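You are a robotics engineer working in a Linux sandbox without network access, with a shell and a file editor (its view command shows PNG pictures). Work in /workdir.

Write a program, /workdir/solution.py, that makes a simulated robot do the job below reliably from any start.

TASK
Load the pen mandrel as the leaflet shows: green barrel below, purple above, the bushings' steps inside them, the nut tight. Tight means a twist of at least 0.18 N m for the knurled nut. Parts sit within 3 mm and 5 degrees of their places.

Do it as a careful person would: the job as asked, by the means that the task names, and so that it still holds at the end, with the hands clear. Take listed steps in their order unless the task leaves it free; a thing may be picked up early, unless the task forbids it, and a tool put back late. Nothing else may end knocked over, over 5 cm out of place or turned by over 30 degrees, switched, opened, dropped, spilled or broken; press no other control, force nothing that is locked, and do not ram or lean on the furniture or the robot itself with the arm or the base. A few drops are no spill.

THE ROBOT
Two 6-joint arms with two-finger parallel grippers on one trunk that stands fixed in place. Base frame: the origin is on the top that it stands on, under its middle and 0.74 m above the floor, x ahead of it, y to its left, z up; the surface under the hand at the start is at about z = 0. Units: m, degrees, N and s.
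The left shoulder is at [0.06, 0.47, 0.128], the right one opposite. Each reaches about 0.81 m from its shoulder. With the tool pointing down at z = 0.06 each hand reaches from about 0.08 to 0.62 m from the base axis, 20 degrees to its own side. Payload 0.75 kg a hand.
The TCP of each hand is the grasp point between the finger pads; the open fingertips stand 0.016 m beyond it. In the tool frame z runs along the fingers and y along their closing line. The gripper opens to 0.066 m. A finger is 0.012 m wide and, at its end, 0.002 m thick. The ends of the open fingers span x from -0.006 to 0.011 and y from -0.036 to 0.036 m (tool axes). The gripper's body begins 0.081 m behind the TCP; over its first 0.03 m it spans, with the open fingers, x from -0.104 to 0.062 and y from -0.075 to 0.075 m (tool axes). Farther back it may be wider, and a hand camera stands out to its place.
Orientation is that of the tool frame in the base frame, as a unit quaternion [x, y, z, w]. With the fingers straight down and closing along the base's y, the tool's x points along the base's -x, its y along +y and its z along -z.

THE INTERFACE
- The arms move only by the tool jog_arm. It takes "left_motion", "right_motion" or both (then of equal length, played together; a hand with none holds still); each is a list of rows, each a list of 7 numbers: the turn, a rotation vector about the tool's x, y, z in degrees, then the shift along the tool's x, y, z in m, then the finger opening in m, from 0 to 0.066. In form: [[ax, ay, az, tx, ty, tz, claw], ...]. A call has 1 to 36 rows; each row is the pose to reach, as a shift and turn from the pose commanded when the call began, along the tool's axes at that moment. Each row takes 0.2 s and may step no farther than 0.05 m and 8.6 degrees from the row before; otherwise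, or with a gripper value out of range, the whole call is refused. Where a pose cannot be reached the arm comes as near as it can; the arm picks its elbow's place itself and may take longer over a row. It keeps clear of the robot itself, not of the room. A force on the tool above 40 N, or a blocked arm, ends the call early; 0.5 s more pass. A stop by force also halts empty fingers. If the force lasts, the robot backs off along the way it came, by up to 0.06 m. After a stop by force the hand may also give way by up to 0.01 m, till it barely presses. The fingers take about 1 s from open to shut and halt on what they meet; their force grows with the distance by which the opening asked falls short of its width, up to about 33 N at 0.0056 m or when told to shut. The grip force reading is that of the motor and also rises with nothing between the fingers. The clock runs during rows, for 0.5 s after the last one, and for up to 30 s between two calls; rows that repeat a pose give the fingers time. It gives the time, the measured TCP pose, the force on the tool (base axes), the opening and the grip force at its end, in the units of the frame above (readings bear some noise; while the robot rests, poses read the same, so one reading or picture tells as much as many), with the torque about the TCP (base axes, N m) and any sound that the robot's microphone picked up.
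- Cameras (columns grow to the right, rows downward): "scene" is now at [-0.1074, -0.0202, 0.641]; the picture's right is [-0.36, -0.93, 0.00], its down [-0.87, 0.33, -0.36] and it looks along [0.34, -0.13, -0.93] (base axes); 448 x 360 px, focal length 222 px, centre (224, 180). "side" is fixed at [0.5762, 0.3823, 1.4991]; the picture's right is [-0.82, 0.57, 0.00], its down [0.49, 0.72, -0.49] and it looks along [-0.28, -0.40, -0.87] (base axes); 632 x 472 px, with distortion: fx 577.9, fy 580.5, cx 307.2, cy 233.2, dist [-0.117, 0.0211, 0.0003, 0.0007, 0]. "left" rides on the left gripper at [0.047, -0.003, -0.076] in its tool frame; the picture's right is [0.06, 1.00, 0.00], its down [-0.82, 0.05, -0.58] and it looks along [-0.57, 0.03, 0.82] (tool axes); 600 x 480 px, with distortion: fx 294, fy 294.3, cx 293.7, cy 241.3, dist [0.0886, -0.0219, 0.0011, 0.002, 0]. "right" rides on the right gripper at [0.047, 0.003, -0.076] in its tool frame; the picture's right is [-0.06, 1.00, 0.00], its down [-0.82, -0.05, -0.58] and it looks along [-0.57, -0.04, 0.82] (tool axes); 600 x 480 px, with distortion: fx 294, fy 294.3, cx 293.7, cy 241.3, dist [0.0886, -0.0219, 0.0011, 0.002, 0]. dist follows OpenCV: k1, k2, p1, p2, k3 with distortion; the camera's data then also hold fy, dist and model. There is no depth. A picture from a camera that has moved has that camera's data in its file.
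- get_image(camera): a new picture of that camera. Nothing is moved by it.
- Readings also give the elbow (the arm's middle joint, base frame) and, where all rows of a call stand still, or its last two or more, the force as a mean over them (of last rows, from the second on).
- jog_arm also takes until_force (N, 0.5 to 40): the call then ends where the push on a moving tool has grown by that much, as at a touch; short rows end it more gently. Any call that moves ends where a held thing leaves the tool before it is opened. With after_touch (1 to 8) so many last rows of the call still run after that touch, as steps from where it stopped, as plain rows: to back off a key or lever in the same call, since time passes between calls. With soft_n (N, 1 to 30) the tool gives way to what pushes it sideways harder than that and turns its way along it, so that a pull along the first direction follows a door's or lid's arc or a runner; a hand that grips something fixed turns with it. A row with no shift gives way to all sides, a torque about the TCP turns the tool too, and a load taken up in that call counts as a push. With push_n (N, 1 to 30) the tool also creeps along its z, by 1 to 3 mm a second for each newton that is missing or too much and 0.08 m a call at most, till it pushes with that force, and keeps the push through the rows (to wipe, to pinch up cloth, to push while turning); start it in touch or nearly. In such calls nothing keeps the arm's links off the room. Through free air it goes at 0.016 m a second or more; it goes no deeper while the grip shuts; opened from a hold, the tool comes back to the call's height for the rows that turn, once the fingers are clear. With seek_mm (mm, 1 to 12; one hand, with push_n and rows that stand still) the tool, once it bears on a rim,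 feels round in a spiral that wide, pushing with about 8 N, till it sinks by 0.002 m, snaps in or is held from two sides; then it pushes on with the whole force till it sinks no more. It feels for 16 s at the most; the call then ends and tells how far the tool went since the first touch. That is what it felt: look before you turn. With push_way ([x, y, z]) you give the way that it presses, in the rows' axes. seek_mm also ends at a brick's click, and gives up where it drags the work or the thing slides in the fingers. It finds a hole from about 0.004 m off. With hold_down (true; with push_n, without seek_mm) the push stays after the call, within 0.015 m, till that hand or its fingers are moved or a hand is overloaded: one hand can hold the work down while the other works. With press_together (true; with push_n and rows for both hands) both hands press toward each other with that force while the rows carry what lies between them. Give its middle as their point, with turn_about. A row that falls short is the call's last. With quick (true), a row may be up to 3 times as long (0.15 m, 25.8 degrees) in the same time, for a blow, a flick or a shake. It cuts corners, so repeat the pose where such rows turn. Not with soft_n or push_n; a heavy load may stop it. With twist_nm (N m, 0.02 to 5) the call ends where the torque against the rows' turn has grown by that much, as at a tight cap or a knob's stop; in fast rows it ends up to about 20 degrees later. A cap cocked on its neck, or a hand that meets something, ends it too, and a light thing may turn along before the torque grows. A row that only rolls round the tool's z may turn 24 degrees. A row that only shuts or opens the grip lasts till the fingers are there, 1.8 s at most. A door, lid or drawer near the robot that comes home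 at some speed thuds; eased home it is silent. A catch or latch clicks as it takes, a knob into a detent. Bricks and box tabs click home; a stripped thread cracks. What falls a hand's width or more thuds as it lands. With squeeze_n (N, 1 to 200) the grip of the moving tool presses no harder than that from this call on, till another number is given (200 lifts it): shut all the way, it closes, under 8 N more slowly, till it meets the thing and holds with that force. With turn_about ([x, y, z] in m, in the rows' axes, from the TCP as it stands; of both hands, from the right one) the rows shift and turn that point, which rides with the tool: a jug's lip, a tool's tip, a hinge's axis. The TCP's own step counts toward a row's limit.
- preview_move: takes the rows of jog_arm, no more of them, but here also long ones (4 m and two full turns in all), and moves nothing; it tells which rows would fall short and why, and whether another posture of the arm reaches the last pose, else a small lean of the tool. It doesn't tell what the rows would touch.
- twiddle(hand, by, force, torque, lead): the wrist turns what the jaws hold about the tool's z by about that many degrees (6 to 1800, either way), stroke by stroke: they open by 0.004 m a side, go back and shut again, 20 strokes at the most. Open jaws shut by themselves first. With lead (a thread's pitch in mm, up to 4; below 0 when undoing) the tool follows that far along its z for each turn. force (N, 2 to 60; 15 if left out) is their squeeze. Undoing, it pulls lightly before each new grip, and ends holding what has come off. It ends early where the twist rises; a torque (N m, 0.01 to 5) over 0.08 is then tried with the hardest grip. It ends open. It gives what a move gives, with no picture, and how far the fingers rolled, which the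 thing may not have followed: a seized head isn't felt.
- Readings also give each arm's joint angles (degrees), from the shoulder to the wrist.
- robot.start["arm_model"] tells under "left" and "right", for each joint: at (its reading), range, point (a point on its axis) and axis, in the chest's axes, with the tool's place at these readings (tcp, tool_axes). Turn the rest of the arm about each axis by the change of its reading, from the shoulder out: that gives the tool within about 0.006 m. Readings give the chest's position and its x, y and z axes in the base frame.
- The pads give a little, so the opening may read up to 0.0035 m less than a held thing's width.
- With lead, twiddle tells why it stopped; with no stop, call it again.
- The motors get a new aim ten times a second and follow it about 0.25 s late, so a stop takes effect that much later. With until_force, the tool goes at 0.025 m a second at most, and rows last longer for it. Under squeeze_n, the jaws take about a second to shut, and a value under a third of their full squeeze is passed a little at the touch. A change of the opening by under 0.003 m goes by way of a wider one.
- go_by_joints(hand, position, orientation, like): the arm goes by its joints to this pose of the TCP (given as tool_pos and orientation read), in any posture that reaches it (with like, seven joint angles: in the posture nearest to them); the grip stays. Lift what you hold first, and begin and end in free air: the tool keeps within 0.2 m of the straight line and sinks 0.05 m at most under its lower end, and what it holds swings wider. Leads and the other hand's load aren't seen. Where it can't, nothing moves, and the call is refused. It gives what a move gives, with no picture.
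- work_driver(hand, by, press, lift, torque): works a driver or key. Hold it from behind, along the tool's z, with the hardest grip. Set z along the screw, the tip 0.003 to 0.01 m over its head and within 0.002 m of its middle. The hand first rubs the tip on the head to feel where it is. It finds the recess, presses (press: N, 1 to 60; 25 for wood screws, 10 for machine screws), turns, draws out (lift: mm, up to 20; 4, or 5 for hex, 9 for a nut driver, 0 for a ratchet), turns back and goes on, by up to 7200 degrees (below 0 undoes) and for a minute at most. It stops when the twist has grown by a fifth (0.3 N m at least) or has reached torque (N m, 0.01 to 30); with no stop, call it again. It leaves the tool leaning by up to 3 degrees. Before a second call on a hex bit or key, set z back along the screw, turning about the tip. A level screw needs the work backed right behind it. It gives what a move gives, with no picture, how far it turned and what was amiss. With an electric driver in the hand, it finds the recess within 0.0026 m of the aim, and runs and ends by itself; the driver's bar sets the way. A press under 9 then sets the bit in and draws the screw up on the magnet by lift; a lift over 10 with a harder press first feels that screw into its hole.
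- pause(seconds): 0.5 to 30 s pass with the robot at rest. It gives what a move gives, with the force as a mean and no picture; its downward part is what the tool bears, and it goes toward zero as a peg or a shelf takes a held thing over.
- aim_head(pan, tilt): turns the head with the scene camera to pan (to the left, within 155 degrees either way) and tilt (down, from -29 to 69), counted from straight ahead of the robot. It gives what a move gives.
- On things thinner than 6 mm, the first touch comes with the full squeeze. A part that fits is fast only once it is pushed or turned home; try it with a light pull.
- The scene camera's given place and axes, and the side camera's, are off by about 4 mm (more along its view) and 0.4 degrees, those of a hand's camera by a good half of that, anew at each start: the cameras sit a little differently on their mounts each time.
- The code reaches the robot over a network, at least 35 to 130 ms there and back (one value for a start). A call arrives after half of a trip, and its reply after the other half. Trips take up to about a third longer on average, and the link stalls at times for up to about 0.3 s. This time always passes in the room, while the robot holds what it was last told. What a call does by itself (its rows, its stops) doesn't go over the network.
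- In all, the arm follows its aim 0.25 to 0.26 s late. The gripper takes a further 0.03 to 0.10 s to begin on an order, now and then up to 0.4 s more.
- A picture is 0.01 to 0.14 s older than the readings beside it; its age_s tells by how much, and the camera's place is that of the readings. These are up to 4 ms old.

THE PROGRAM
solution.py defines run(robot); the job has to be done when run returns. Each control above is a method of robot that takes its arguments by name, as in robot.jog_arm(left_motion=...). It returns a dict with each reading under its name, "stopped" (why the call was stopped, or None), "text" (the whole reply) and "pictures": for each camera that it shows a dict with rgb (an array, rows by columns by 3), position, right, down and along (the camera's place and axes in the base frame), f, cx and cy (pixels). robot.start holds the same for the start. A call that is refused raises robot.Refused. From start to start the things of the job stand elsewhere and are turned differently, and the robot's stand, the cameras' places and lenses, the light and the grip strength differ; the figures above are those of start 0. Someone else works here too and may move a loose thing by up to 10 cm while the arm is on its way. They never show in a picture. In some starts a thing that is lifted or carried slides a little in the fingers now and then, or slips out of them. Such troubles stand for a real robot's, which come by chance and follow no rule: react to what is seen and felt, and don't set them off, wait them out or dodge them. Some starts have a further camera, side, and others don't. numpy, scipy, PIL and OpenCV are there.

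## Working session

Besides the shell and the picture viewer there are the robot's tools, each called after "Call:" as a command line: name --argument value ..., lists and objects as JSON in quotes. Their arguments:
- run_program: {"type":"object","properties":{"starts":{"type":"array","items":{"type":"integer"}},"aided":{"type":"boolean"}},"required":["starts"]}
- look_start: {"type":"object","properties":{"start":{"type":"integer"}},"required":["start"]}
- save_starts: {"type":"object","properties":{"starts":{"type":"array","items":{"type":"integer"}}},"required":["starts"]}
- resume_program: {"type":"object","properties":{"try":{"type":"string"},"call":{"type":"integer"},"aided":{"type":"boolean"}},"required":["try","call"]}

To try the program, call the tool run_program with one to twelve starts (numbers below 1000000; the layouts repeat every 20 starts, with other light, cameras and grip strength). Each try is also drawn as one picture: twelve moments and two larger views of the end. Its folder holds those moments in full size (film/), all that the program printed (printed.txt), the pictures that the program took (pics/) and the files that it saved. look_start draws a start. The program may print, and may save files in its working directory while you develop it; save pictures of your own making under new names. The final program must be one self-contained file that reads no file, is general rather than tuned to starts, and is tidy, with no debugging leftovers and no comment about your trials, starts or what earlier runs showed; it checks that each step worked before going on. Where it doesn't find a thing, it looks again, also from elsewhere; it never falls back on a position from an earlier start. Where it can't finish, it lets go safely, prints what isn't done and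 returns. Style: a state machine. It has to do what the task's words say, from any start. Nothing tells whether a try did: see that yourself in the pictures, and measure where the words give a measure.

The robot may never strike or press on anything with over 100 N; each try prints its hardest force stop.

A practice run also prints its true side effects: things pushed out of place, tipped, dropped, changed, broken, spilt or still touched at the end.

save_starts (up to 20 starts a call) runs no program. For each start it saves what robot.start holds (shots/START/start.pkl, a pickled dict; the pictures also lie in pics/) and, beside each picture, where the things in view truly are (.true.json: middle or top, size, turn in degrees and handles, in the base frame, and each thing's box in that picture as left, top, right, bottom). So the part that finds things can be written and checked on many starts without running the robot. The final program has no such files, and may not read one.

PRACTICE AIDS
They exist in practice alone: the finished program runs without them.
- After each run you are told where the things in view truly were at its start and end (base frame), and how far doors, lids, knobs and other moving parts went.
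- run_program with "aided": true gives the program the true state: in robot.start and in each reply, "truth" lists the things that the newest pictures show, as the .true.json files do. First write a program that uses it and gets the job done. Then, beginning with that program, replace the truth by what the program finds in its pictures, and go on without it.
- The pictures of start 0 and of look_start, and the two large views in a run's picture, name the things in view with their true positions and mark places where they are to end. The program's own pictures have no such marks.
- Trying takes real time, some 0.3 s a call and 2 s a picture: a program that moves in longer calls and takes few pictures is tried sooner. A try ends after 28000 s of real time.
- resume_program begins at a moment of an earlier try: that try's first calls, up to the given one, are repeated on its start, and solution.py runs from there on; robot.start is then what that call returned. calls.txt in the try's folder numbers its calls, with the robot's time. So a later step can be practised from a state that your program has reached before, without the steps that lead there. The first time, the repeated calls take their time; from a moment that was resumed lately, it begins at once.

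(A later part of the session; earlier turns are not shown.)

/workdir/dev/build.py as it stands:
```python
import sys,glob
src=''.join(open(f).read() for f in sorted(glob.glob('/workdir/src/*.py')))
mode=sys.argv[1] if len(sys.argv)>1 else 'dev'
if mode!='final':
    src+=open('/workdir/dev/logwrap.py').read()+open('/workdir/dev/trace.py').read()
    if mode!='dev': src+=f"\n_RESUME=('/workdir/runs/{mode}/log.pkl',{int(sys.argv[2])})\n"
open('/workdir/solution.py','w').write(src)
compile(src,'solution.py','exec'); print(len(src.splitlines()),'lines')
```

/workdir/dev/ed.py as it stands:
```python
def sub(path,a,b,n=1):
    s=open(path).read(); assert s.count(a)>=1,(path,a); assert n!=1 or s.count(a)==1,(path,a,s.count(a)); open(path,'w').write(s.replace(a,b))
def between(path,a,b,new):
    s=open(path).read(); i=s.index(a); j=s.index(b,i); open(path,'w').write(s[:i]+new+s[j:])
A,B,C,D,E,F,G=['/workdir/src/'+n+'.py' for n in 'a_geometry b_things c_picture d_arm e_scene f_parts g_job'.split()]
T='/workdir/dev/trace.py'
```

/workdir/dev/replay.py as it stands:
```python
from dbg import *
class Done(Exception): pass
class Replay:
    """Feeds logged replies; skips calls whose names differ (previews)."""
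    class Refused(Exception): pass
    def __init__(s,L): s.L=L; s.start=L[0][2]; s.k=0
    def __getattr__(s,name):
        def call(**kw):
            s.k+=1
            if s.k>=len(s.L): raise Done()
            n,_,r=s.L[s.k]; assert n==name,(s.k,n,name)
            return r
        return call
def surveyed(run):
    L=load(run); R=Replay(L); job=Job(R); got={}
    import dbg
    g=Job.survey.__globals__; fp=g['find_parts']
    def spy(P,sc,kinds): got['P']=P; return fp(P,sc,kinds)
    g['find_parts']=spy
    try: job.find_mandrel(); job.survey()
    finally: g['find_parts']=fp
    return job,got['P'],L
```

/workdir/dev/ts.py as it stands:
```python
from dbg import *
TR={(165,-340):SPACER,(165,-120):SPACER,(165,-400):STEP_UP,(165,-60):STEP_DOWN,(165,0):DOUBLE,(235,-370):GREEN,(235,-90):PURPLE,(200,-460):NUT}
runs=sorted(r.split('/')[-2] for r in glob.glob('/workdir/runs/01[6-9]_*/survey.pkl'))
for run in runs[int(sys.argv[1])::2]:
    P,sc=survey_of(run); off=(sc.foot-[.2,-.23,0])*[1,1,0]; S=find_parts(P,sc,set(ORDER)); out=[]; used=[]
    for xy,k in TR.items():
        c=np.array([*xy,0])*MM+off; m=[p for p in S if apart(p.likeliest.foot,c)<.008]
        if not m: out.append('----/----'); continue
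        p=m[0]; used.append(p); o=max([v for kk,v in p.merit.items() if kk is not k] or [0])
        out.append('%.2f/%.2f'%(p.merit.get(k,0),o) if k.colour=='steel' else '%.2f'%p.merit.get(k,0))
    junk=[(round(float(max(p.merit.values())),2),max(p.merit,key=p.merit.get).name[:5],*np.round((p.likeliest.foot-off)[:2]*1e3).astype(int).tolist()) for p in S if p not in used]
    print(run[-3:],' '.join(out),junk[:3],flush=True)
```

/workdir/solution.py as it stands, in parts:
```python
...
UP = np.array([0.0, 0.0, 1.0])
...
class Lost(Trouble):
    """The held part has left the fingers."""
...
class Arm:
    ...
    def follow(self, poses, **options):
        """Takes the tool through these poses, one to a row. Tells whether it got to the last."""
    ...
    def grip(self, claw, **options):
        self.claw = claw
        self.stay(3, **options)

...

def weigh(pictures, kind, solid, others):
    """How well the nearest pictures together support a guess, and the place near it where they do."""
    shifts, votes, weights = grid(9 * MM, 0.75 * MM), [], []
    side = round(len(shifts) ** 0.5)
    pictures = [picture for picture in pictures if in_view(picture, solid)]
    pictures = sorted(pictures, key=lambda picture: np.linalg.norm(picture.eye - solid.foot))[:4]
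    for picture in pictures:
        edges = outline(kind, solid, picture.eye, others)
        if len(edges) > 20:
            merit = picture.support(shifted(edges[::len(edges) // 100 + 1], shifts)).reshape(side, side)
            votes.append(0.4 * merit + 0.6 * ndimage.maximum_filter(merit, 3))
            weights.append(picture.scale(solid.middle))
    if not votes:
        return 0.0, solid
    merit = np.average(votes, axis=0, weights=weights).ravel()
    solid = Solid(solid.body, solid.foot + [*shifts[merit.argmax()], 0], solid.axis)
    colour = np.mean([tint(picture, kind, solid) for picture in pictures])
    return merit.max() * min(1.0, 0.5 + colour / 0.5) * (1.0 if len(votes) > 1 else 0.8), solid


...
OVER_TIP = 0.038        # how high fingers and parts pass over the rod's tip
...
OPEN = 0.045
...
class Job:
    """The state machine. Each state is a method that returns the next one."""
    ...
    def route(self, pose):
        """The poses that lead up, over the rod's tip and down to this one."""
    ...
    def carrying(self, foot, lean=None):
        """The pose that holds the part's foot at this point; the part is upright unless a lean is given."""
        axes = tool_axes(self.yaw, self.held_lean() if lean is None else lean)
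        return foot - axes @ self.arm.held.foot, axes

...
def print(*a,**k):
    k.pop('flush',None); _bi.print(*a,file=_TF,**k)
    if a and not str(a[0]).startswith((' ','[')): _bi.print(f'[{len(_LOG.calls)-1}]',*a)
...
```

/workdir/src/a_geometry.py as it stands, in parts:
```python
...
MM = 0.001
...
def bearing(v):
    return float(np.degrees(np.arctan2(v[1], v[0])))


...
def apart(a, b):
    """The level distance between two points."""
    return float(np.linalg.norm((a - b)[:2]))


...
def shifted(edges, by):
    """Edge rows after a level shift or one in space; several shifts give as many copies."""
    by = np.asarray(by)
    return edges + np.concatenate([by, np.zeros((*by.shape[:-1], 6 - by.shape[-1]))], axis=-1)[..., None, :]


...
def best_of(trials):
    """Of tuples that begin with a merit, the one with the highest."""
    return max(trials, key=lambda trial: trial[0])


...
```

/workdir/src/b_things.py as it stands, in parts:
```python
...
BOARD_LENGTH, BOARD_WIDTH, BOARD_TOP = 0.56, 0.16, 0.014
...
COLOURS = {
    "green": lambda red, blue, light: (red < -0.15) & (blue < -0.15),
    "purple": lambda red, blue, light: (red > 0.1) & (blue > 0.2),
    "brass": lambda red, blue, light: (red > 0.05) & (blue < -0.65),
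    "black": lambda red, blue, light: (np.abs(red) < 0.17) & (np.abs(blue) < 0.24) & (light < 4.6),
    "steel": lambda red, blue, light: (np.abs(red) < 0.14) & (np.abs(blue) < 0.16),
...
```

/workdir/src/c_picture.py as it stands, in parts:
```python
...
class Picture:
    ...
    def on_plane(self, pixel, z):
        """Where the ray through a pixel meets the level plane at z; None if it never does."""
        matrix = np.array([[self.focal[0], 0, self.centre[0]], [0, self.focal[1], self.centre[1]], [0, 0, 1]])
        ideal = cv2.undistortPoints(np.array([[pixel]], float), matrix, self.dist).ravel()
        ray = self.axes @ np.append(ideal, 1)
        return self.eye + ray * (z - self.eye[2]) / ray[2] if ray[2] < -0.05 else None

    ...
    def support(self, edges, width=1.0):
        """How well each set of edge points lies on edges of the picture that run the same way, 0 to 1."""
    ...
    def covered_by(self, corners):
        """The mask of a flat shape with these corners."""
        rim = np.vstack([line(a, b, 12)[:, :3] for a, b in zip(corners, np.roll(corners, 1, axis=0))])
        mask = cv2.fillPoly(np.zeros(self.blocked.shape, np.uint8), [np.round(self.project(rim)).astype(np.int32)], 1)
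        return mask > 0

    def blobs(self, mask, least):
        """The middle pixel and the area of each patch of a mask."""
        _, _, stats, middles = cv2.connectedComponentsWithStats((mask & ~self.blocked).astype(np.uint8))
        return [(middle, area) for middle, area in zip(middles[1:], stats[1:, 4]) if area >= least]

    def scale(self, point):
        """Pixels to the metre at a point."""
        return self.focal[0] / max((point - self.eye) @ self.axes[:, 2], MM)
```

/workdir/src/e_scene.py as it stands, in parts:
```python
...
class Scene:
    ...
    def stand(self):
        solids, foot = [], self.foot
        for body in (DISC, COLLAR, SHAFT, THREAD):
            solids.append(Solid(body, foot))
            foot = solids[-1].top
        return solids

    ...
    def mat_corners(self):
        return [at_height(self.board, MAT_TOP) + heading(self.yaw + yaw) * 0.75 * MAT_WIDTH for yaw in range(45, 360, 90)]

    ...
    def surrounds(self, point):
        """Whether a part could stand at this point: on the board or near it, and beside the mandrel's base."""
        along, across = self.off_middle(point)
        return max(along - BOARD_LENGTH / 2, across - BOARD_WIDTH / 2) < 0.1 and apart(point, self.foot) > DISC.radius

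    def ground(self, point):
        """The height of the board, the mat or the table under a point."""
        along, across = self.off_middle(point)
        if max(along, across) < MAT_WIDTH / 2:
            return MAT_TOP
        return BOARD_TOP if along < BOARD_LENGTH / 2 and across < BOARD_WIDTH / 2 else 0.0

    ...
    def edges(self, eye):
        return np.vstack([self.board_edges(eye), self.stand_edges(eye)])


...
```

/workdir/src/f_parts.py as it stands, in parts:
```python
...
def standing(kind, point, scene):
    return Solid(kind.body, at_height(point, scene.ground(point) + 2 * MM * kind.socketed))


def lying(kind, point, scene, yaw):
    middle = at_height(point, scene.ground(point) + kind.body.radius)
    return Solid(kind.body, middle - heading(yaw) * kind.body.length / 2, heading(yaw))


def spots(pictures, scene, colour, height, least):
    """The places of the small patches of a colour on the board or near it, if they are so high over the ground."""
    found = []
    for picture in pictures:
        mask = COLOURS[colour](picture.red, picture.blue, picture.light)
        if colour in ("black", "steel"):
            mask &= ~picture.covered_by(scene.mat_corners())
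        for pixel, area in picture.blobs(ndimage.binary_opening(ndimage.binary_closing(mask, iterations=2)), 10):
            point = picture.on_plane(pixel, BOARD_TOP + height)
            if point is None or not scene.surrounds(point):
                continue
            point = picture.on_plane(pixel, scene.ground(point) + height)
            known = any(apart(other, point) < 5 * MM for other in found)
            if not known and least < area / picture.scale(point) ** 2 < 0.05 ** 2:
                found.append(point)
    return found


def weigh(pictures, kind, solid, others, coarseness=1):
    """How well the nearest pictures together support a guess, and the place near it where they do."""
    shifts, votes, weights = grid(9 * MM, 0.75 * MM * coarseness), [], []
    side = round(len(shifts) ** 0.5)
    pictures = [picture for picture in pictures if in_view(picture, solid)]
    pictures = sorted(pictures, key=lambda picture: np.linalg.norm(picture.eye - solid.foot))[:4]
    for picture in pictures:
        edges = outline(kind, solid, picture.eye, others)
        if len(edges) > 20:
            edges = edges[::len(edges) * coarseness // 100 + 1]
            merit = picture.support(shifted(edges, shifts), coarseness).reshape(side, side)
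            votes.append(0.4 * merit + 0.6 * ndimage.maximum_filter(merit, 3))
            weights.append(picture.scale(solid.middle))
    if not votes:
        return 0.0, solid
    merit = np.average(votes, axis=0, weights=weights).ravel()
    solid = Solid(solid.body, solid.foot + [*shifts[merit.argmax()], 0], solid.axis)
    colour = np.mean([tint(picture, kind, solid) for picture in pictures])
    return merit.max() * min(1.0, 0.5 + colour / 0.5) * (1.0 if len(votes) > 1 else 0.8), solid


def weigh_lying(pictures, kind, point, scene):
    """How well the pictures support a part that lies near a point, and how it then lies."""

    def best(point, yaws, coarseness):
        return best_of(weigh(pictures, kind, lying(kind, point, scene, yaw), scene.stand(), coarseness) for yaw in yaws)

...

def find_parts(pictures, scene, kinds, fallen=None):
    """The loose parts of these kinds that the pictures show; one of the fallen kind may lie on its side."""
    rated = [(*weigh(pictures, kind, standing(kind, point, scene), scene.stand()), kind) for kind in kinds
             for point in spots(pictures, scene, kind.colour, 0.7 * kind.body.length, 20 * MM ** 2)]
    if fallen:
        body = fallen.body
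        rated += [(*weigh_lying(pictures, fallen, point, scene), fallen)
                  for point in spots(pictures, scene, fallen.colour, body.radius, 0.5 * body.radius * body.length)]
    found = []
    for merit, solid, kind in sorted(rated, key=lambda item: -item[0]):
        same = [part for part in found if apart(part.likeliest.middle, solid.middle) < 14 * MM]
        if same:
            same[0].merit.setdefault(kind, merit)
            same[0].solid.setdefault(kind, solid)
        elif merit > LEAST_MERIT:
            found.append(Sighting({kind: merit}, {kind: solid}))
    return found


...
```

```bash
cd /workdir/dev && python - <<'E'
from ed import *
sub(F,'solid, others, coarseness=1):','solid, others):')
sub(F,'0.75 * MM * coarseness)','0.75 * MM)')
sub(F,'''            edges = edges[::len(edges) * coarseness // 100 + 1]
            merit = picture.support(shifted(edges, shifts), coarseness).reshape(side, side)
''','''            merit = picture.support(shifted(edges[::len(edges) // 100 + 1], shifts)).reshape(side, side)
''')
between(F,'''
    def best(point, yaws''','def find_parts(','''    yaws = np.arange(0, 180 if kind.reversible else 360, 20)
    for turns in ((-7, 0, 7), (-3, 0, 3), ()):
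        merit, solid = best_of(weigh(pictures, kind, lying(kind, point, scene, yaw), scene.stand()) for yaw in yaws)
        point, yaws = solid.middle, np.add(bearing(solid.axis), turns)
    return merit, solid


''')
between(F,'def spots(','def weigh(','''def spots(pictures, scene, colour, height, least):
    """Where patches of a colour, of a part's size, are on the board or near it, if so high over the ground."""
    found = []
    for picture in pictures:
        mask = COLOURS[colour](picture.red, picture.blue, picture.light)
        if colour in ("black", "steel"):
            mask &= ~picture.covered_by(scene.mat_corners())
        for pixel, area in picture.blobs(ndimage.binary_opening(ndimage.binary_closing(mask, iterations=2)), 10):
            point = picture.on_plane(pixel, BOARD_TOP + height)
            if point is not None and scene.surrounds(point) and least < area / picture.scale(point) ** 2 < 0.05 ** 2:
                found.append(picture.on_plane(pixel, scene.ground(point) + height))
    return found


def clusters(points, width, least):
    """The middles of the groups of at least so many points, the fullest first."""
    middles = []
    while points:
        group = max(([other for other in points if apart(other, point) < width] for point in points), key=len)
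        middles += [np.mean(group, axis=0)] * (len(group) >= least)
        points = [point for point in points if not any(point is other for other in group)]
    return middles


''')
between(F,'''    rated = [(*weigh(pictures, kind, standing''','    found = []\n    for merit, solid, kind in sorted','''    rated = []
    for kind in kinds:
        body = kind.body
        for point in clusters(spots(pictures, scene, kind.colour, 0.7 * body.length, 20 * MM ** 2), 5 * MM, 1):
            rated.append((*weigh(pictures, kind, standing(kind, point, scene), scene.stand()), kind))
        if kind is fallen:
            for point in clusters(spots(pictures, scene, kind.colour, body.radius, body.radius ** 2), 8 * MM, 2):
                rated.append((*weigh_lying(pictures, kind, point, scene), kind))
''')
E
export OMP_NUM_THREADS=1; (python tl.py 018_start70 018_start71 > /tmp/s0.txt &); timeout 560 python tl.py 018_start72 018_start73 > /tmp/s1.txt; sleep 10; cat /tmp/s0.txt /tmp/s1.txt | grep -v " S |"
```

```text
018_start72 [-0.0033  0.0001  0.    ]
  black spacer 53s
     0.69 L127 | black spacer 90 -53.0 [-1.  1.  0.]
     0.52 L163 | black spacer 90 -202.0 [-1. -1.  0.]
     0.39 L-4 | purple pen barrel 90 -27.0 [ 86.   7. -15.]
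  upper end bushing 44s
     0.49 L147 | end bushing 90 -32.0 [-0.  1. -0.]
     0.46 L-53 | black spacer 90 -53.0 [-3.  1. -1.]
     0.41 L-90 | double bushing 90 -93.0 [-0.  4. -0.]
     0.41 L-13 | black spacer 90 -202.0 [-2. -3. -1.]
  green barrel 9s
     0.64 L123 | green pen barrel 90 -57.0 [-0. -0.  0.]
  double bushing 35s
     0.44 L87 | double bushing 90 -93.0 [-0.  0. -0.]
     0.42 L147 | end bushing 90 -32.0 [-3.  2. -0.]
     0.37 L117 | black spacer 90 -53.0 [-5.  2. -1.]
  purple barrel 5s
     0.72 L153 | purple pen barrel 90 -27.0 [-0.  1.  0.]
018_start73 [0.0015 0.0028 0.    ]
  black spacer 34s
     0.69 L0 | black spacer 90 -182.0 [ 2. -1.  0.]
     0.37 L16 | double bushing 90 -61.0 [-14.  -2.   1.]
  upper end bushing 47s
     0.53 L177 | black spacer 90 -182.0 [ 4. -4. -1.]
     0.44 L-60 | double bushing 90 -61.0 [-3.  3. -0.]
  green barrel 5s
     0.65 L103 | green pen barrel 90 -79.0 [3. 1. 0.]
  double bushing 36s
     0.46 L120 | double bushing 90 -61.0 [-1. -0. -0.]
     0.41 L-10 | black spacer 90 -182.0 [ 5.  1. -1.]
  purple barrel 5s
     0.72 L20 | purple pen barrel 90 20.0 [-1.  1.  0.]
```

```bash
cd /workdir/dev; sleep 20; grep -v " S |" /tmp/s0.txt; export OMP_NUM_THREADS=1; (python ts.py 0 > /tmp/s0.txt &); timeout 500 python ts.py 1 > /tmp/s1.txt; sleep 25; cat /tmp/s0.txt /tmp/s1.txt | cut -c1-110
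```

```text
018_start70 [-0.0014  0.0047  0.    ]
  black spacer 45s
     0.64 L57 | black spacer 90 57.0 [ 2. -0.  0.]
     0.37 L47 | end bushing 90 46.0 [-4.  1.  1.]
  upper end bushing 53s
     0.47 L-133 | end bushing 90 46.0 [-3.  1. -0.]
     0.47 L-124 | black spacer 90 57.0 [ 3. -0. -1.]
     0.40 L-117 | end bushing 90 62.0 [ 2. -0. -0.]
  green barrel 5s
     0.65 L47 | green pen barrel 90 45.0 [2. 1. 0.]
  double bushing 40s
     0.37 L56 | black spacer 90 57.0 [ 2. -3. -1.]
  purple barrel 4s
018_start71 [0.0047 0.0018 0.    ]
  black spacer 38s
     0.68 L27 | black spacer 90 28.0 [1. 1. 0.]
     0.40 L157 | double bushing 90 2.0 [-1. -1.  1.]
  upper end bushing 58s
     0.53 L-150 | black spacer 90 28.0 [ 1.  2. -1.]
     0.45 L-24 | end bushing 90 -30.0 [-0.  2. -0.]
     0.41 L157 | double bushing 90 2.0 [ 3. -0. -0.]
  green barrel 6s
     0.67 L43 | green pen barrel 90 43.0 [ 1. -0.  0.]
  double bushing 44s
     0.41 L0 | double bushing 90 2.0 [-0.  0. -0.]
     0.41 L30 | black spacer 90 28.0 [-2.  1. -1.]
     0.38 L150 | end bushing 90 -30.0 [ 2. -2. -0.]
  purple barrel 6s
     0.68 L4 | purple pen barrel 90 5.0 [-1. -0.  0.]
t40 0.74 0.76 0.70/0.60 0.72/0.61 0.55/0.51 0.78 0.70 0.76 [(0.38, 'black', 340, -292)]
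t42 0.72 0.74 0.70/0.63 0.63/0.54 0.53/0.46 0.77 0.67 0.72 []
t44 0.75 0.77 0.68/0.58 0.67/0.56 0.53/0.47 0.79 0.74 0.78 []
t46 0.74 0.71 0.69/0.58 0.69/0.60 0.60/0.54 0.78 0.67 0.77 []
t48 0.75 0.75 0.70/0.58 0.65/0.57 0.54/0.51 0.78 0.70 0.76 [(0.36, 'black', 340, -288)]
t52 0.73 0.74 0.68/0.56 0.65/0.55 0.48/0.47 0.75 0.68 0.74 []
rt0 0.77 0.75 0.70/0.58 0.75/0.61 0.57/0.55 0.76 0.70 0.77 []
rt2 0.73 0.76 0.70/0.58 0.69/0.60 0.53/0.49 0.77 0.71 0.74 [(0.37, 'black', 336, -288)]
t51 0.76 0.76 0.70/0.59 0.74/0.61 0.54/0.51 0.78 0.73 0.76 []
t55 0.75 0.75 0.70/0.57 0.72/0.59 0.56/0.53 0.76 0.70 0.75 []
t59 0.73 0.76 0.69/0.60 0.77/0.65 0.61/0.59 0.78 0.71 0.76 []
t64 0.74 0.76 0.72/0.60 0.74/0.64 0.53/0.48 0.80 0.73 0.77 [(0.39, 'black', 19, 114)]
t66 0.76 0.73 0.75/0.62 0.66/0.56 0.59/0.55 0.73 0.69 0.79 []
t68 0.75 0.76 0.67/0.58 0.68/0.58 0.55/0.49 0.77 0.70 0.74 []
t70 0.74 0.74 0.71/0.56 0.69/0.56 0.58/0.53 0.76 0.70 0.77 []
t72 0.75 0.75 0.73/0.55 0.72/0.61 0.59/0.53 0.79 0.73 0.77 []
t74 0.75 0.77 0.70/0.61 0.68/0.58 0.53/0.51 0.79 0.71 0.77 []
t41 0.74 0.76 0.73/0.59 0.70/0.60 0.57/0.51 0.77 0.71 0.76 []
t43 0.72 0.76 0.68/0.56 0.66/0.56 0.50/0.46 0.74 0.68 0.75 []
t45 0.76 0.77 0.71/0.57 0.68/0.57 0.55/0.48 0.78 0.72 0.76 []
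t47 0.76 0.76 0.77/0.63 0.68/0.57 0.59/0.55 0.77 0.71 0.78 []
t50 0.70 0.71 0.75/0.68 0.67/0.60 0.63/0.60 0.74 0.66 0.74 []
t54 0.78 0.78 0.66/0.55 0.68/0.58 0.58/0.53 0.80 0.73 0.76 []
rt1 0.71 0.71 0.68/0.59 0.74/0.63 0.62/0.58 0.76 0.67 0.74 []
t49 0.72 0.71 0.72/0.60 0.72/0.62 0.57/0.52 0.76 0.69 0.76 []
t53 0.75 0.74 0.73/0.60 0.66/0.55 0.62/0.56 0.76 0.69 0.76 []
t57 0.74 0.74 0.74/0.66 0.70/0.62 0.49/0.46 0.76 0.66 0.73 []
t63 0.73 0.72 0.66/0.55 0.62/0.53 0.45/0.42 0.73 0.64 0.72 []
t65 0.75 0.76 0.70/0.58 0.68/0.59 0.56/0.50 0.78 0.74 0.75 []
t67 0.76 0.73 0.81/0.64 0.70/0.59 0.51/0.49 0.75 0.70 0.78 []
t69 0.74 0.70 0.62/0.56 0.66/0.57 0.56/0.53 0.79 0.70 0.77 []
t71 0.76 0.76 0.71/0.59 0.73/0.62 0.62/0.51 0.82 0.73 0.74 [(0.39, 'black', 115, -456), (0.36, 'black', 16, 11
t73 0.75 0.78 0.66/0.58 0.73/0.63 0.59/0.54 0.80 0.72 0.76 []
```

```bash
cd /workdir && cat > /tmp/tail_slip.py <<'E'

import os
_START=int(os.getcwd().split('start')[-1]) if 'start' in os.getcwd() else 0
_DROP={_START%7,(_START+3)%7}; _LAST=max(_DROP)
_carry=Job.carry
def _slip(job):
    if job.loaded not in _DROP: return _carry(job)
    _DROP.remove(job.loaded); A=job.arm
    z=.10+.08*np.random.default_rng(_START*10+job.loaded).random()
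    path=A.path(job.route(job.carrying(job.scene.tip+OVER_TIP*UP,0)),.02)
    A.follow([p for p in path[:1+next(i for i,p in enumerate(path) if p[0][2]>z)]])
    print('  TEST drop',job.kind.name,A.position)
    A.held=None; A.grip(OPEN); raise Lost('test: dropped')
Job.carry=_slip
_choose=Job.choose
Job.choose=lambda job: job.finish if job.loaded>_LAST else _choose(job)
E
python dev/build.py dev && cat /tmp/tail_slip.py >> solution.py && python -c "import solution" && rm -f trace.txt
```

```text
1675 lines
```

Call:
run_program --starts '[75,76,77,78,79,80,81]' --aided true

```text
start 75: the program crashed; ended at 219 s after 175 calls; force stops 0; side effects: none; picture: runs/019_start75/film.png
truly, at the start (base frame, m): black spacer middle [0.165, -0.12, 0.024], turned 90.0 degrees; green pen barrel middle [0.235, -0.37, 0.041], turned 90.0 degrees; double bushing middle [0.165, 0.0, 0.03], turned 90.0 degrees; purple pen barrel middle [0.235, -0.09, 0.036], turned 90.0 degrees; end bushing middle [0.165, -0.06, 0.027], turned 90.0 degrees; black spacer middle [0.165, -0.34, 0.024], turned 90.0 degrees; knurled nut middle [0.2, -0.46, 0.023], turned -90.0 degrees; mandrel leaflet middle [0.442, -0.3, 0.133], turned -96.0 degrees; blue t-shirt middle [0.342, 0.233, 0.031]; mandrel stand middle [0.2, -0.23, 0.126], turned -90.0 degrees; red t-shirt middle [0.668, -0.323, 0.031]; mandrel parts board middle [0.2, -0.23, 0.013], turned -90.0 degrees; folded green t-shirt middle [0.095, 0.195, 0.031], turned -89.0 degrees; folded green t-shirt middle [0.105, 0.199, 0.01], turned -91.0 degrees
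truly, at the end (base frame, m): black spacer middle [0.165, -0.12, 0.024], turned 90.0 degrees; green pen barrel middle [0.235, -0.37, 0.041], turned 90.0 degrees; double bushing middle [0.165, 0.0, 0.03], turned 90.0 degrees; purple pen barrel middle [0.235, -0.09, 0.036], turned 90.0 degrees; end bushing middle [0.165, -0.06, 0.027], turned 90.0 degrees; black spacer middle [0.2, -0.23, 0.06], turned 131.0 degrees; knurled nut middle [0.2, -0.46, 0.023], turned -90.0 degrees; mandrel stand middle [0.2, -0.23, 0.126], turned -90.0 degrees; mandrel parts board middle [0.2, -0.23, 0.013], turned -90.0 degrees; blue t-shirt middle [0.342, 0.233, 0.031]; folded green t-shirt middle [0.095, 0.195, 0.031], turned -89.0 degrees; folded green t-shirt middle [0.105, 0.199, 0.01], turned -91.0 degrees; mandrel leaflet middle [0.442, -0.3, 0.133], turned -96.0 degrees
[29] swing -30 lean 0 edge 0.0 
[132] swing 3 lean -16 edge 0.0 
[141] test: dropped
Traceback (most recent call last):
  File "solution.py", line 1584, in run
    try: _run(_LOG)
         ~~~~^^^^^^
  File "solution.py", line 1543, in run
    state = state()
  File "solution.py", line 1615, in g
    r=f(*a,**k)
  File "solution.py", line 1243, in search
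    self.loose = find_parts(pictures, self.scene, set(ORDER[self.loaded:]), fallen)
                 ~~~~~~~~~~^^^^^^^^^^^^^^^^^^^^^^^^^^^^^^^^^^^^^^^^^^^^^^^^^^^^^^^^
  File "solution.py", line 1616, in g
    if after: after(r,*a,**k)
              ~~~~~^^^^^^^^^^
TypeError: _found() takes 4 positional arguments but 5 were given

start 76: the program crashed; ended at 280 s after 237 calls; force stops 0; side effects: none; picture: runs/019_start76/film.png
truly, at the start (base frame, m): green pen barrel middle [0.235, -0.37, 0.041], turned 90.0 degrees; purple pen barrel middle [0.235, -0.09, 0.036], turned 90.0 degrees; knurled nut middle [0.2, -0.46, 0.023], turned -90.0 degrees; mandrel leaflet middle [0.441, -0.316, 0.133], turned -87.0 degrees; blue t-shirt middle [0.342, 0.233, 0.031]; mandrel stand middle [0.2, -0.23, 0.126], turned -90.0 degrees; mandrel parts board middle [0.2, -0.23, 0.013], turned -90.0 degrees; folded green t-shirt middle [0.095, 0.195, 0.031], turned -89.0 degrees
truly, at the end (base frame, m): green pen barrel middle [0.244, -0.323, 0.024], turned -147.0 degrees; double bushing middle [0.165, 0.0, 0.03], turned 90.0 degrees; purple pen barrel middle [0.235, -0.09, 0.036], turned 90.0 degrees; end bushing middle [0.165, -0.06, 0.027], turned 90.0 degrees; knurled nut middle [0.2, -0.46, 0.023], turned -90.0 degrees; mandrel stand middle [0.2, -0.23, 0.126], turned -90.0 degrees; mandrel parts board middle [0.2, -0.23, 0.013], turned -90.0 degrees; blue t-shirt middle [0.342, 0.233, 0.031]; folded green t-shirt middle [0.095, 0.195, 0.031], turned -89.0 degrees; folded green t-shirt middle [0.105, 0.199, 0.01], turned -91.0 degrees; mandrel leaflet middle [0.441, -0.316, 0.133], turned -87.0 degrees
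[27] swing -40 lean 0 edge 0.0 
[157] swing -9 lean -16 edge 2.0 
[190] swing 0 lean 0 edge 0.0 
[202] test: dropped
Traceback (most recent call last):
  File "solution.py", line 1584, in run
    try: _run(_LOG)
         ~~~~^^^^^^
  File "solution.py", line 1543, in run
    state = state()
  File "solution.py", line 1615, in g
    r=f(*a,**k)
  File "solution.py", line 1243, in search
    self.loose = find_parts(pictures, self.scene, set(ORDER[self.loaded:]), fallen)
                 ~~~~~~~~~~^^^^^^^^^^^^^^^^^^^^^^^^^^^^^^^^^^^^^^^^^^^^^^^^^^^^^^^^
  File "solution.py", line 1616, in g
    if after: after(r,*a,**k)
              ~~~~~^^^^^^^^^^
TypeError: _found() takes 4 positional arguments but 5 were given

start 77: the program crashed; ended at 156 s after 71 calls; force stops 0; side effects: none; picture: runs/019_start77/film.png
truly, at the start (base frame, m): black spacer middle [0.165, -0.12, 0.024], turned 90.0 degrees; green pen barrel middle [0.235, -0.37, 0.041], turned 90.0 degrees; purple pen barrel middle [0.235, -0.09, 0.036], turned 90.0 degrees; black spacer middle [0.165, -0.34, 0.024], turned 90.0 degrees; knurled nut middle [0.2, -0.46, 0.023], turned -90.0 degrees; mandrel leaflet middle [0.446, -0.259, 0.133], turned -91.0 degrees; blue t-shirt middle [0.342, 0.233, 0.031]; mandrel stand middle [0.2, -0.23, 0.126], turned -90.0 degrees; mandrel parts board middle [0.2, -0.23, 0.013], turned -90.0 degrees; folded green t-shirt middle [0.095, 0.195, 0.031], turned -89.0 degrees
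truly, at the end (base frame, m): black spacer middle [0.165, -0.12, 0.024], turned 90.0 degrees; green pen barrel middle [0.235, -0.37, 0.041], turned 90.0 degrees; double bushing middle [0.165, 0.0, 0.03], turned 90.0 degrees; purple pen barrel middle [0.235, -0.09, 0.036], turned 90.0 degrees; end bushing middle [0.165, -0.06, 0.027], turned 90.0 degrees; black spacer middle [0.165, -0.34, 0.024], turned 78.0 degrees; knurled nut middle [0.2, -0.46, 0.023], turned -90.0 degrees; mandrel stand middle [0.2, -0.23, 0.126], turned -90.0 degrees; mandrel parts board middle [0.2, -0.23, 0.013], turned -90.0 degrees; blue t-shirt middle [0.342, 0.233, 0.031]; folded green t-shirt middle [0.095, 0.195, 0.031], turned -89.0 degrees; folded green t-shirt middle [0.105, 0.199, 0.01], turned -91.0 degrees; mandrel leaflet middle [0.446, -0.259, 0.133], turned -91.0 degrees
[27] swing -40 lean 0 edge 0.0 
[37] test: dropped
Traceback (most recent call last):
  File "solution.py", line 1584, in run
    try: _run(_LOG)
         ~~~~^^^^^^
  File "solution.py", line 1543, in run
    state = state()
  File "solution.py", line 1615, in g
    r=f(*a,**k)
  File "solution.py", line 1243, in search
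    self.loose = find_parts(pictures, self.scene, set(ORDER[self.loaded:]), fallen)
                 ~~~~~~~~~~^^^^^^^^^^^^^^^^^^^^^^^^^^^^^^^^^^^^^^^^^^^^^^^^^^^^^^^^
  File "solution.py", line 1616, in g
    if after: after(r,*a,**k)
              ~~~~~^^^^^^^^^^
TypeError: _found() takes 4 positional arguments but 5 were given

start 78: the program crashed; ended at 197 s after 134 calls; force stops 0; side effects: none; picture: runs/019_start78/film.png
truly, at the start (base frame, m): black spacer middle [0.165, -0.12, 0.024], turned 90.0 degrees; green pen barrel middle [0.235, -0.37, 0.041], turned 90.0 degrees; purple pen barrel middle [0.235, -0.09, 0.036], turned 90.0 degrees; black spacer middle [0.165, -0.34, 0.024], turned 90.0 degrees; knurled nut middle [0.2, -0.46, 0.023], turned -90.0 degrees; mandrel leaflet middle [0.432, -0.292, 0.133], turned -82.0 degrees; blue t-shirt middle [0.342, 0.233, 0.031]; mandrel stand middle [0.2, -0.23, 0.126], turned -90.0 degrees; red t-shirt middle [0.668, -0.323, 0.031]; mandrel parts board middle [0.2, -0.23, 0.013], turned -90.0 degrees; folded green t-shirt middle [0.095, 0.195, 0.031], turned -89.0 degrees; folded green t-shirt middle [0.105, 0.199, 0.01], turned -91.0 degrees
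truly, at the end (base frame, m): black spacer middle [0.165, -0.12, 0.024], turned 90.0 degrees; green pen barrel middle [0.235, -0.37, 0.041], turned 90.0 degrees; double bushing middle [0.165, 0.0, 0.03], turned 90.0 degrees; purple pen barrel middle [0.235, -0.09, 0.036], turned 90.0 degrees; end bushing middle [0.165, -0.06, 0.027], turned 90.0 degrees; black spacer middle [0.2, -0.23, 0.06], turned 131.0 degrees; knurled nut middle [0.2, -0.46, 0.023], turned -90.0 degrees; mandrel stand middle [0.2, -0.23, 0.126], turned -90.0 degrees; mandrel parts board middle [0.2, -0.23, 0.013], turned -90.0 degrees; blue t-shirt middle [0.342, 0.233, 0.031]; folded green t-shirt middle [0.095, 0.195, 0.031], turned -89.0 degrees; folded green t-shirt middle [0.105, 0.199, 0.01], turned -91.0 degrees; mandrel leaflet middle [0.432, -0.292, 0.133], turned -82.0 degrees
[29] swing -30 lean 0 edge 0.0 
[91] swing 0 lean -8 edge 0.0 
[100] test: dropped
Traceback (most recent call last):
  File "solution.py", line 1584, in run
    try: _run(_LOG)
         ~~~~^^^^^^
  File "solution.py", line 1543, in run
    state = state()
  File "solution.py", line 1615, in g
    r=f(*a,**k)
  File "solution.py", line 1243, in search
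    self.loose = find_parts(pictures, self.scene, set(ORDER[self.loaded:]), fallen)
                 ~~~~~~~~~~^^^^^^^^^^^^^^^^^^^^^^^^^^^^^^^^^^^^^^^^^^^^^^^^^^^^^^^^
  File "solution.py", line 1616, in g
    if after: after(r,*a,**k)
              ~~~~~^^^^^^^^^^
TypeError: _found() takes 4 positional arguments but 5 were given

start 79: the program crashed; ended at 264 s after 213 calls; force stops 0; side effects: none; picture: runs/019_start79/film.png
truly, at the start (base frame, m): black spacer middle [0.165, -0.12, 0.024], turned 90.0 degrees; green pen barrel middle [0.235, -0.37, 0.041], turned 90.0 degrees; purple pen barrel middle [0.235, -0.09, 0.036], turned 90.0 degrees; knurled nut middle [0.2, -0.46, 0.023], turned -90.0 degrees; mandrel leaflet middle [0.413, -0.285, 0.133], turned -91.0 degrees; blue t-shirt middle [0.342, 0.233, 0.031]; mandrel stand middle [0.2, -0.23, 0.126], turned -90.0 degrees; mandrel parts board middle [0.2, -0.23, 0.013], turned -90.0 degrees; folded green t-shirt middle [0.095, 0.195, 0.031], turned -89.0 degrees
truly, at the end (base frame, m): black spacer middle [0.165, -0.12, 0.024], turned 90.0 degrees; green pen barrel middle [0.254, -0.415, 0.024], turned -115.0 degrees; double bushing middle [0.165, 0.0, 0.03], turned 90.0 degrees; purple pen barrel middle [0.235, -0.09, 0.036], turned 90.0 degrees; end bushing middle [0.165, -0.06, 0.027], turned 90.0 degrees; knurled nut middle [0.2, -0.46, 0.023], turned -90.0 degrees; mandrel stand middle [0.2, -0.229, 0.126], turned -90.0 degrees; mandrel parts board middle [0.2, -0.23, 0.013], turned -90.0 degrees; blue t-shirt middle [0.342, 0.233, 0.031]; folded green t-shirt middle [0.095, 0.195, 0.031], turned -89.0 degrees; folded green t-shirt middle [0.105, 0.199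, 0.01], turned -91.0 degrees; mandrel leaflet middle [0.413, -0.285, 0.133], turned -91.0 degrees
[30] swing -40 lean -8 edge 0.0 
[141] swing 3 lean -16 edge 0.0 
[170] swing 0 lean 0 edge 0.0 
[179] test: dropped
Traceback (most recent call last):
  File "solution.py", line 1584, in run
    try: _run(_LOG)
         ~~~~^^^^^^
  File "solution.py", line 1543, in run
    state = state()
  File "solution.py", line 1615, in g
    r=f(*a,**k)
  File "solution.py", line 1243, in search
    self.loose = find_parts(pictures, self.scene, set(ORDER[self.loaded:]), fallen)
                 ~~~~~~~~~~^^^^^^^^^^^^^^^^^^^^^^^^^^^^^^^^^^^^^^^^^^^^^^^^^^^^^^^^
  File "solution.py", line 1616, in g
    if after: after(r,*a,**k)
              ~~~~~^^^^^^^^^^
TypeError: _found() takes 4 positional arguments but 5 were given

start 80: the program crashed; ended at 312 s after 259 calls; force stops 0; side effects: none; picture: runs/019_start80/film.png
truly, at the start (base frame, m): black spacer middle [0.165, -0.12, 0.024], turned 90.0 degrees; green pen barrel middle [0.235, -0.37, 0.041], turned 90.0 degrees; purple pen barrel middle [0.235, -0.09, 0.036], turned 90.0 degrees; knurled nut middle [0.2, -0.46, 0.023], turned -90.0 degrees; mandrel leaflet middle [0.423, -0.329, 0.133], turned -91.0 degrees; blue t-shirt middle [0.342, 0.233, 0.031]; red t-shirt middle [0.668, -0.323, 0.031]; mandrel stand middle [0.2, -0.23, 0.126], turned -90.0 degrees; mandrel parts board middle [0.2, -0.23, 0.013], turned -90.0 degrees; folded green t-shirt middle [0.095, 0.195, 0.031], turned -89.0 degrees; folded green t-shirt middle [0.105, 0.199, 0.01], turned -91.0 degrees
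truly, at the end (base frame, m): black spacer middle [0.165, -0.12, 0.024], turned 90.0 degrees; green pen barrel middle [0.2, -0.229, 0.111], turned 132.0 degrees; double bushing middle [0.156, -0.026, 0.024], turned 60.0 degrees; purple pen barrel middle [0.235, -0.09, 0.036], turned 90.0 degrees; end bushing middle [0.165, -0.06, 0.027], turned 90.0 degrees; knurled nut middle [0.2, -0.46, 0.023], turned -90.0 degrees; mandrel stand middle [0.2, -0.23, 0.126], turned -90.0 degrees; mandrel parts board middle [0.2, -0.23, 0.013], turned -90.0 degrees; blue t-shirt middle [0.342, 0.233, 0.031]; folded green t-shirt middle [0.095, 0.195, 0.031], turned -89.0 degrees; folded green t-shirt middle [0.105, 0.199, 0.01], turned -91.0 degrees; mandrel leaflet middle [0.423, -0.329, 0.133], turned -91.0 degrees
[32] swing -40 lean -8 edge 0.0 
[154] swing 6 lean -16 edge 0.0 
[182] swing 0 lean 0 edge 0.0 
[215] swing 0 lean 0 edge 0.0 
[225] test: dropped
Traceback (most recent call last):
  File "solution.py", line 1584, in run
    try: _run(_LOG)
         ~~~~^^^^^^
  File "solution.py", line 1543, in run
    state = state()
  File "solution.py", line 1615, in g
    r=f(*a,**k)
  File "solution.py", line 1243, in search
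    self.loose = find_parts(pictures, self.scene, set(ORDER[self.loaded:]), fallen)
                 ~~~~~~~~~~^^^^^^^^^^^^^^^^^^^^^^^^^^^^^^^^^^^^^^^^^^^^^^^^^^^^^^^^
  File "solution.py", line 1616, in g
    if after: after(r,*a,**k)
              ~~~~~^^^^^^^^^^
TypeError: _found() takes 4 positional arguments but 5 were given

start 81: the program crashed; ended at 154 s after 72 calls; force stops 0; side effects: none; picture: runs/019_start81/film.png
truly, at the start (base frame, m): green pen barrel middle [0.235, -0.37, 0.041], turned 90.0 degrees; purple pen barrel middle [0.235, -0.09, 0.036], turned 90.0 degrees; black spacer middle [0.165, -0.34, 0.024], turned 90.0 degrees; knurled nut middle [0.2, -0.46, 0.023], turned -90.0 degrees; mandrel leaflet middle [0.404, -0.265, 0.133], turned -93.0 degrees; blue t-shirt middle [0.342, 0.233, 0.031]; mandrel stand middle [0.2, -0.23, 0.126], turned -90.0 degrees; red t-shirt middle [0.668, -0.323, 0.031]; mandrel parts board middle [0.2, -0.23, 0.013], turned -90.0 degrees; folded green t-shirt middle [0.095, 0.195, 0.031], turned -89.0 degrees; folded green t-shirt middle [0.105, 0.199, 0.01], turned -91.0 degrees
truly, at the end (base frame, m): green pen barrel middle [0.235, -0.37, 0.041], turned 90.0 degrees; double bushing middle [0.165, 0.0, 0.03], turned 90.0 degrees; purple pen barrel middle [0.235, -0.09, 0.036], turned 90.0 degrees; end bushing middle [0.165, -0.06, 0.027], turned 90.0 degrees; black spacer middle [0.165, -0.339, 0.024], turned 98.0 degrees; knurled nut middle [0.2, -0.46, 0.023], turned -90.0 degrees; mandrel stand middle [0.2, -0.23, 0.126], turned -90.0 degrees; mandrel parts board middle [0.2, -0.23, 0.013], turned -90.0 degrees; blue t-shirt middle [0.342, 0.233, 0.031]; folded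 green t-shirt middle [0.095, 0.195, 0.031], turned -89.0 degrees; folded green t-shirt middle [0.105, 0.199, 0.01], turned -91.0 degrees; mandrel leaflet middle [0.404, -0.265, 0.133], turned -93.0 degrees
[29] swing -30 lean 0 edge 0.0 
[38] test: dropped
Traceback (most recent call last):
  File "solution.py", line 1584, in run
    try: _run(_LOG)
         ~~~~^^^^^^
  File "solution.py", line 1543, in run
    state = state()
  File "solution.py", line 1615, in g
    r=f(*a,**k)
  File "solution.py", line 1243, in search
    self.loose = find_parts(pictures, self.scene, set(ORDER[self.loaded:]), fallen)
                 ~~~~~~~~~~^^^^^^^^^^^^^^^^^^^^^^^^^^^^^^^^^^^^^^^^^^^^^^^^^^^^^^^^
  File "solution.py", line 1616, in g
    if after: after(r,*a,**k)
              ~~~~~^^^^^^^^^^
TypeError: _found() takes 4 positional arguments but 5 were given
```

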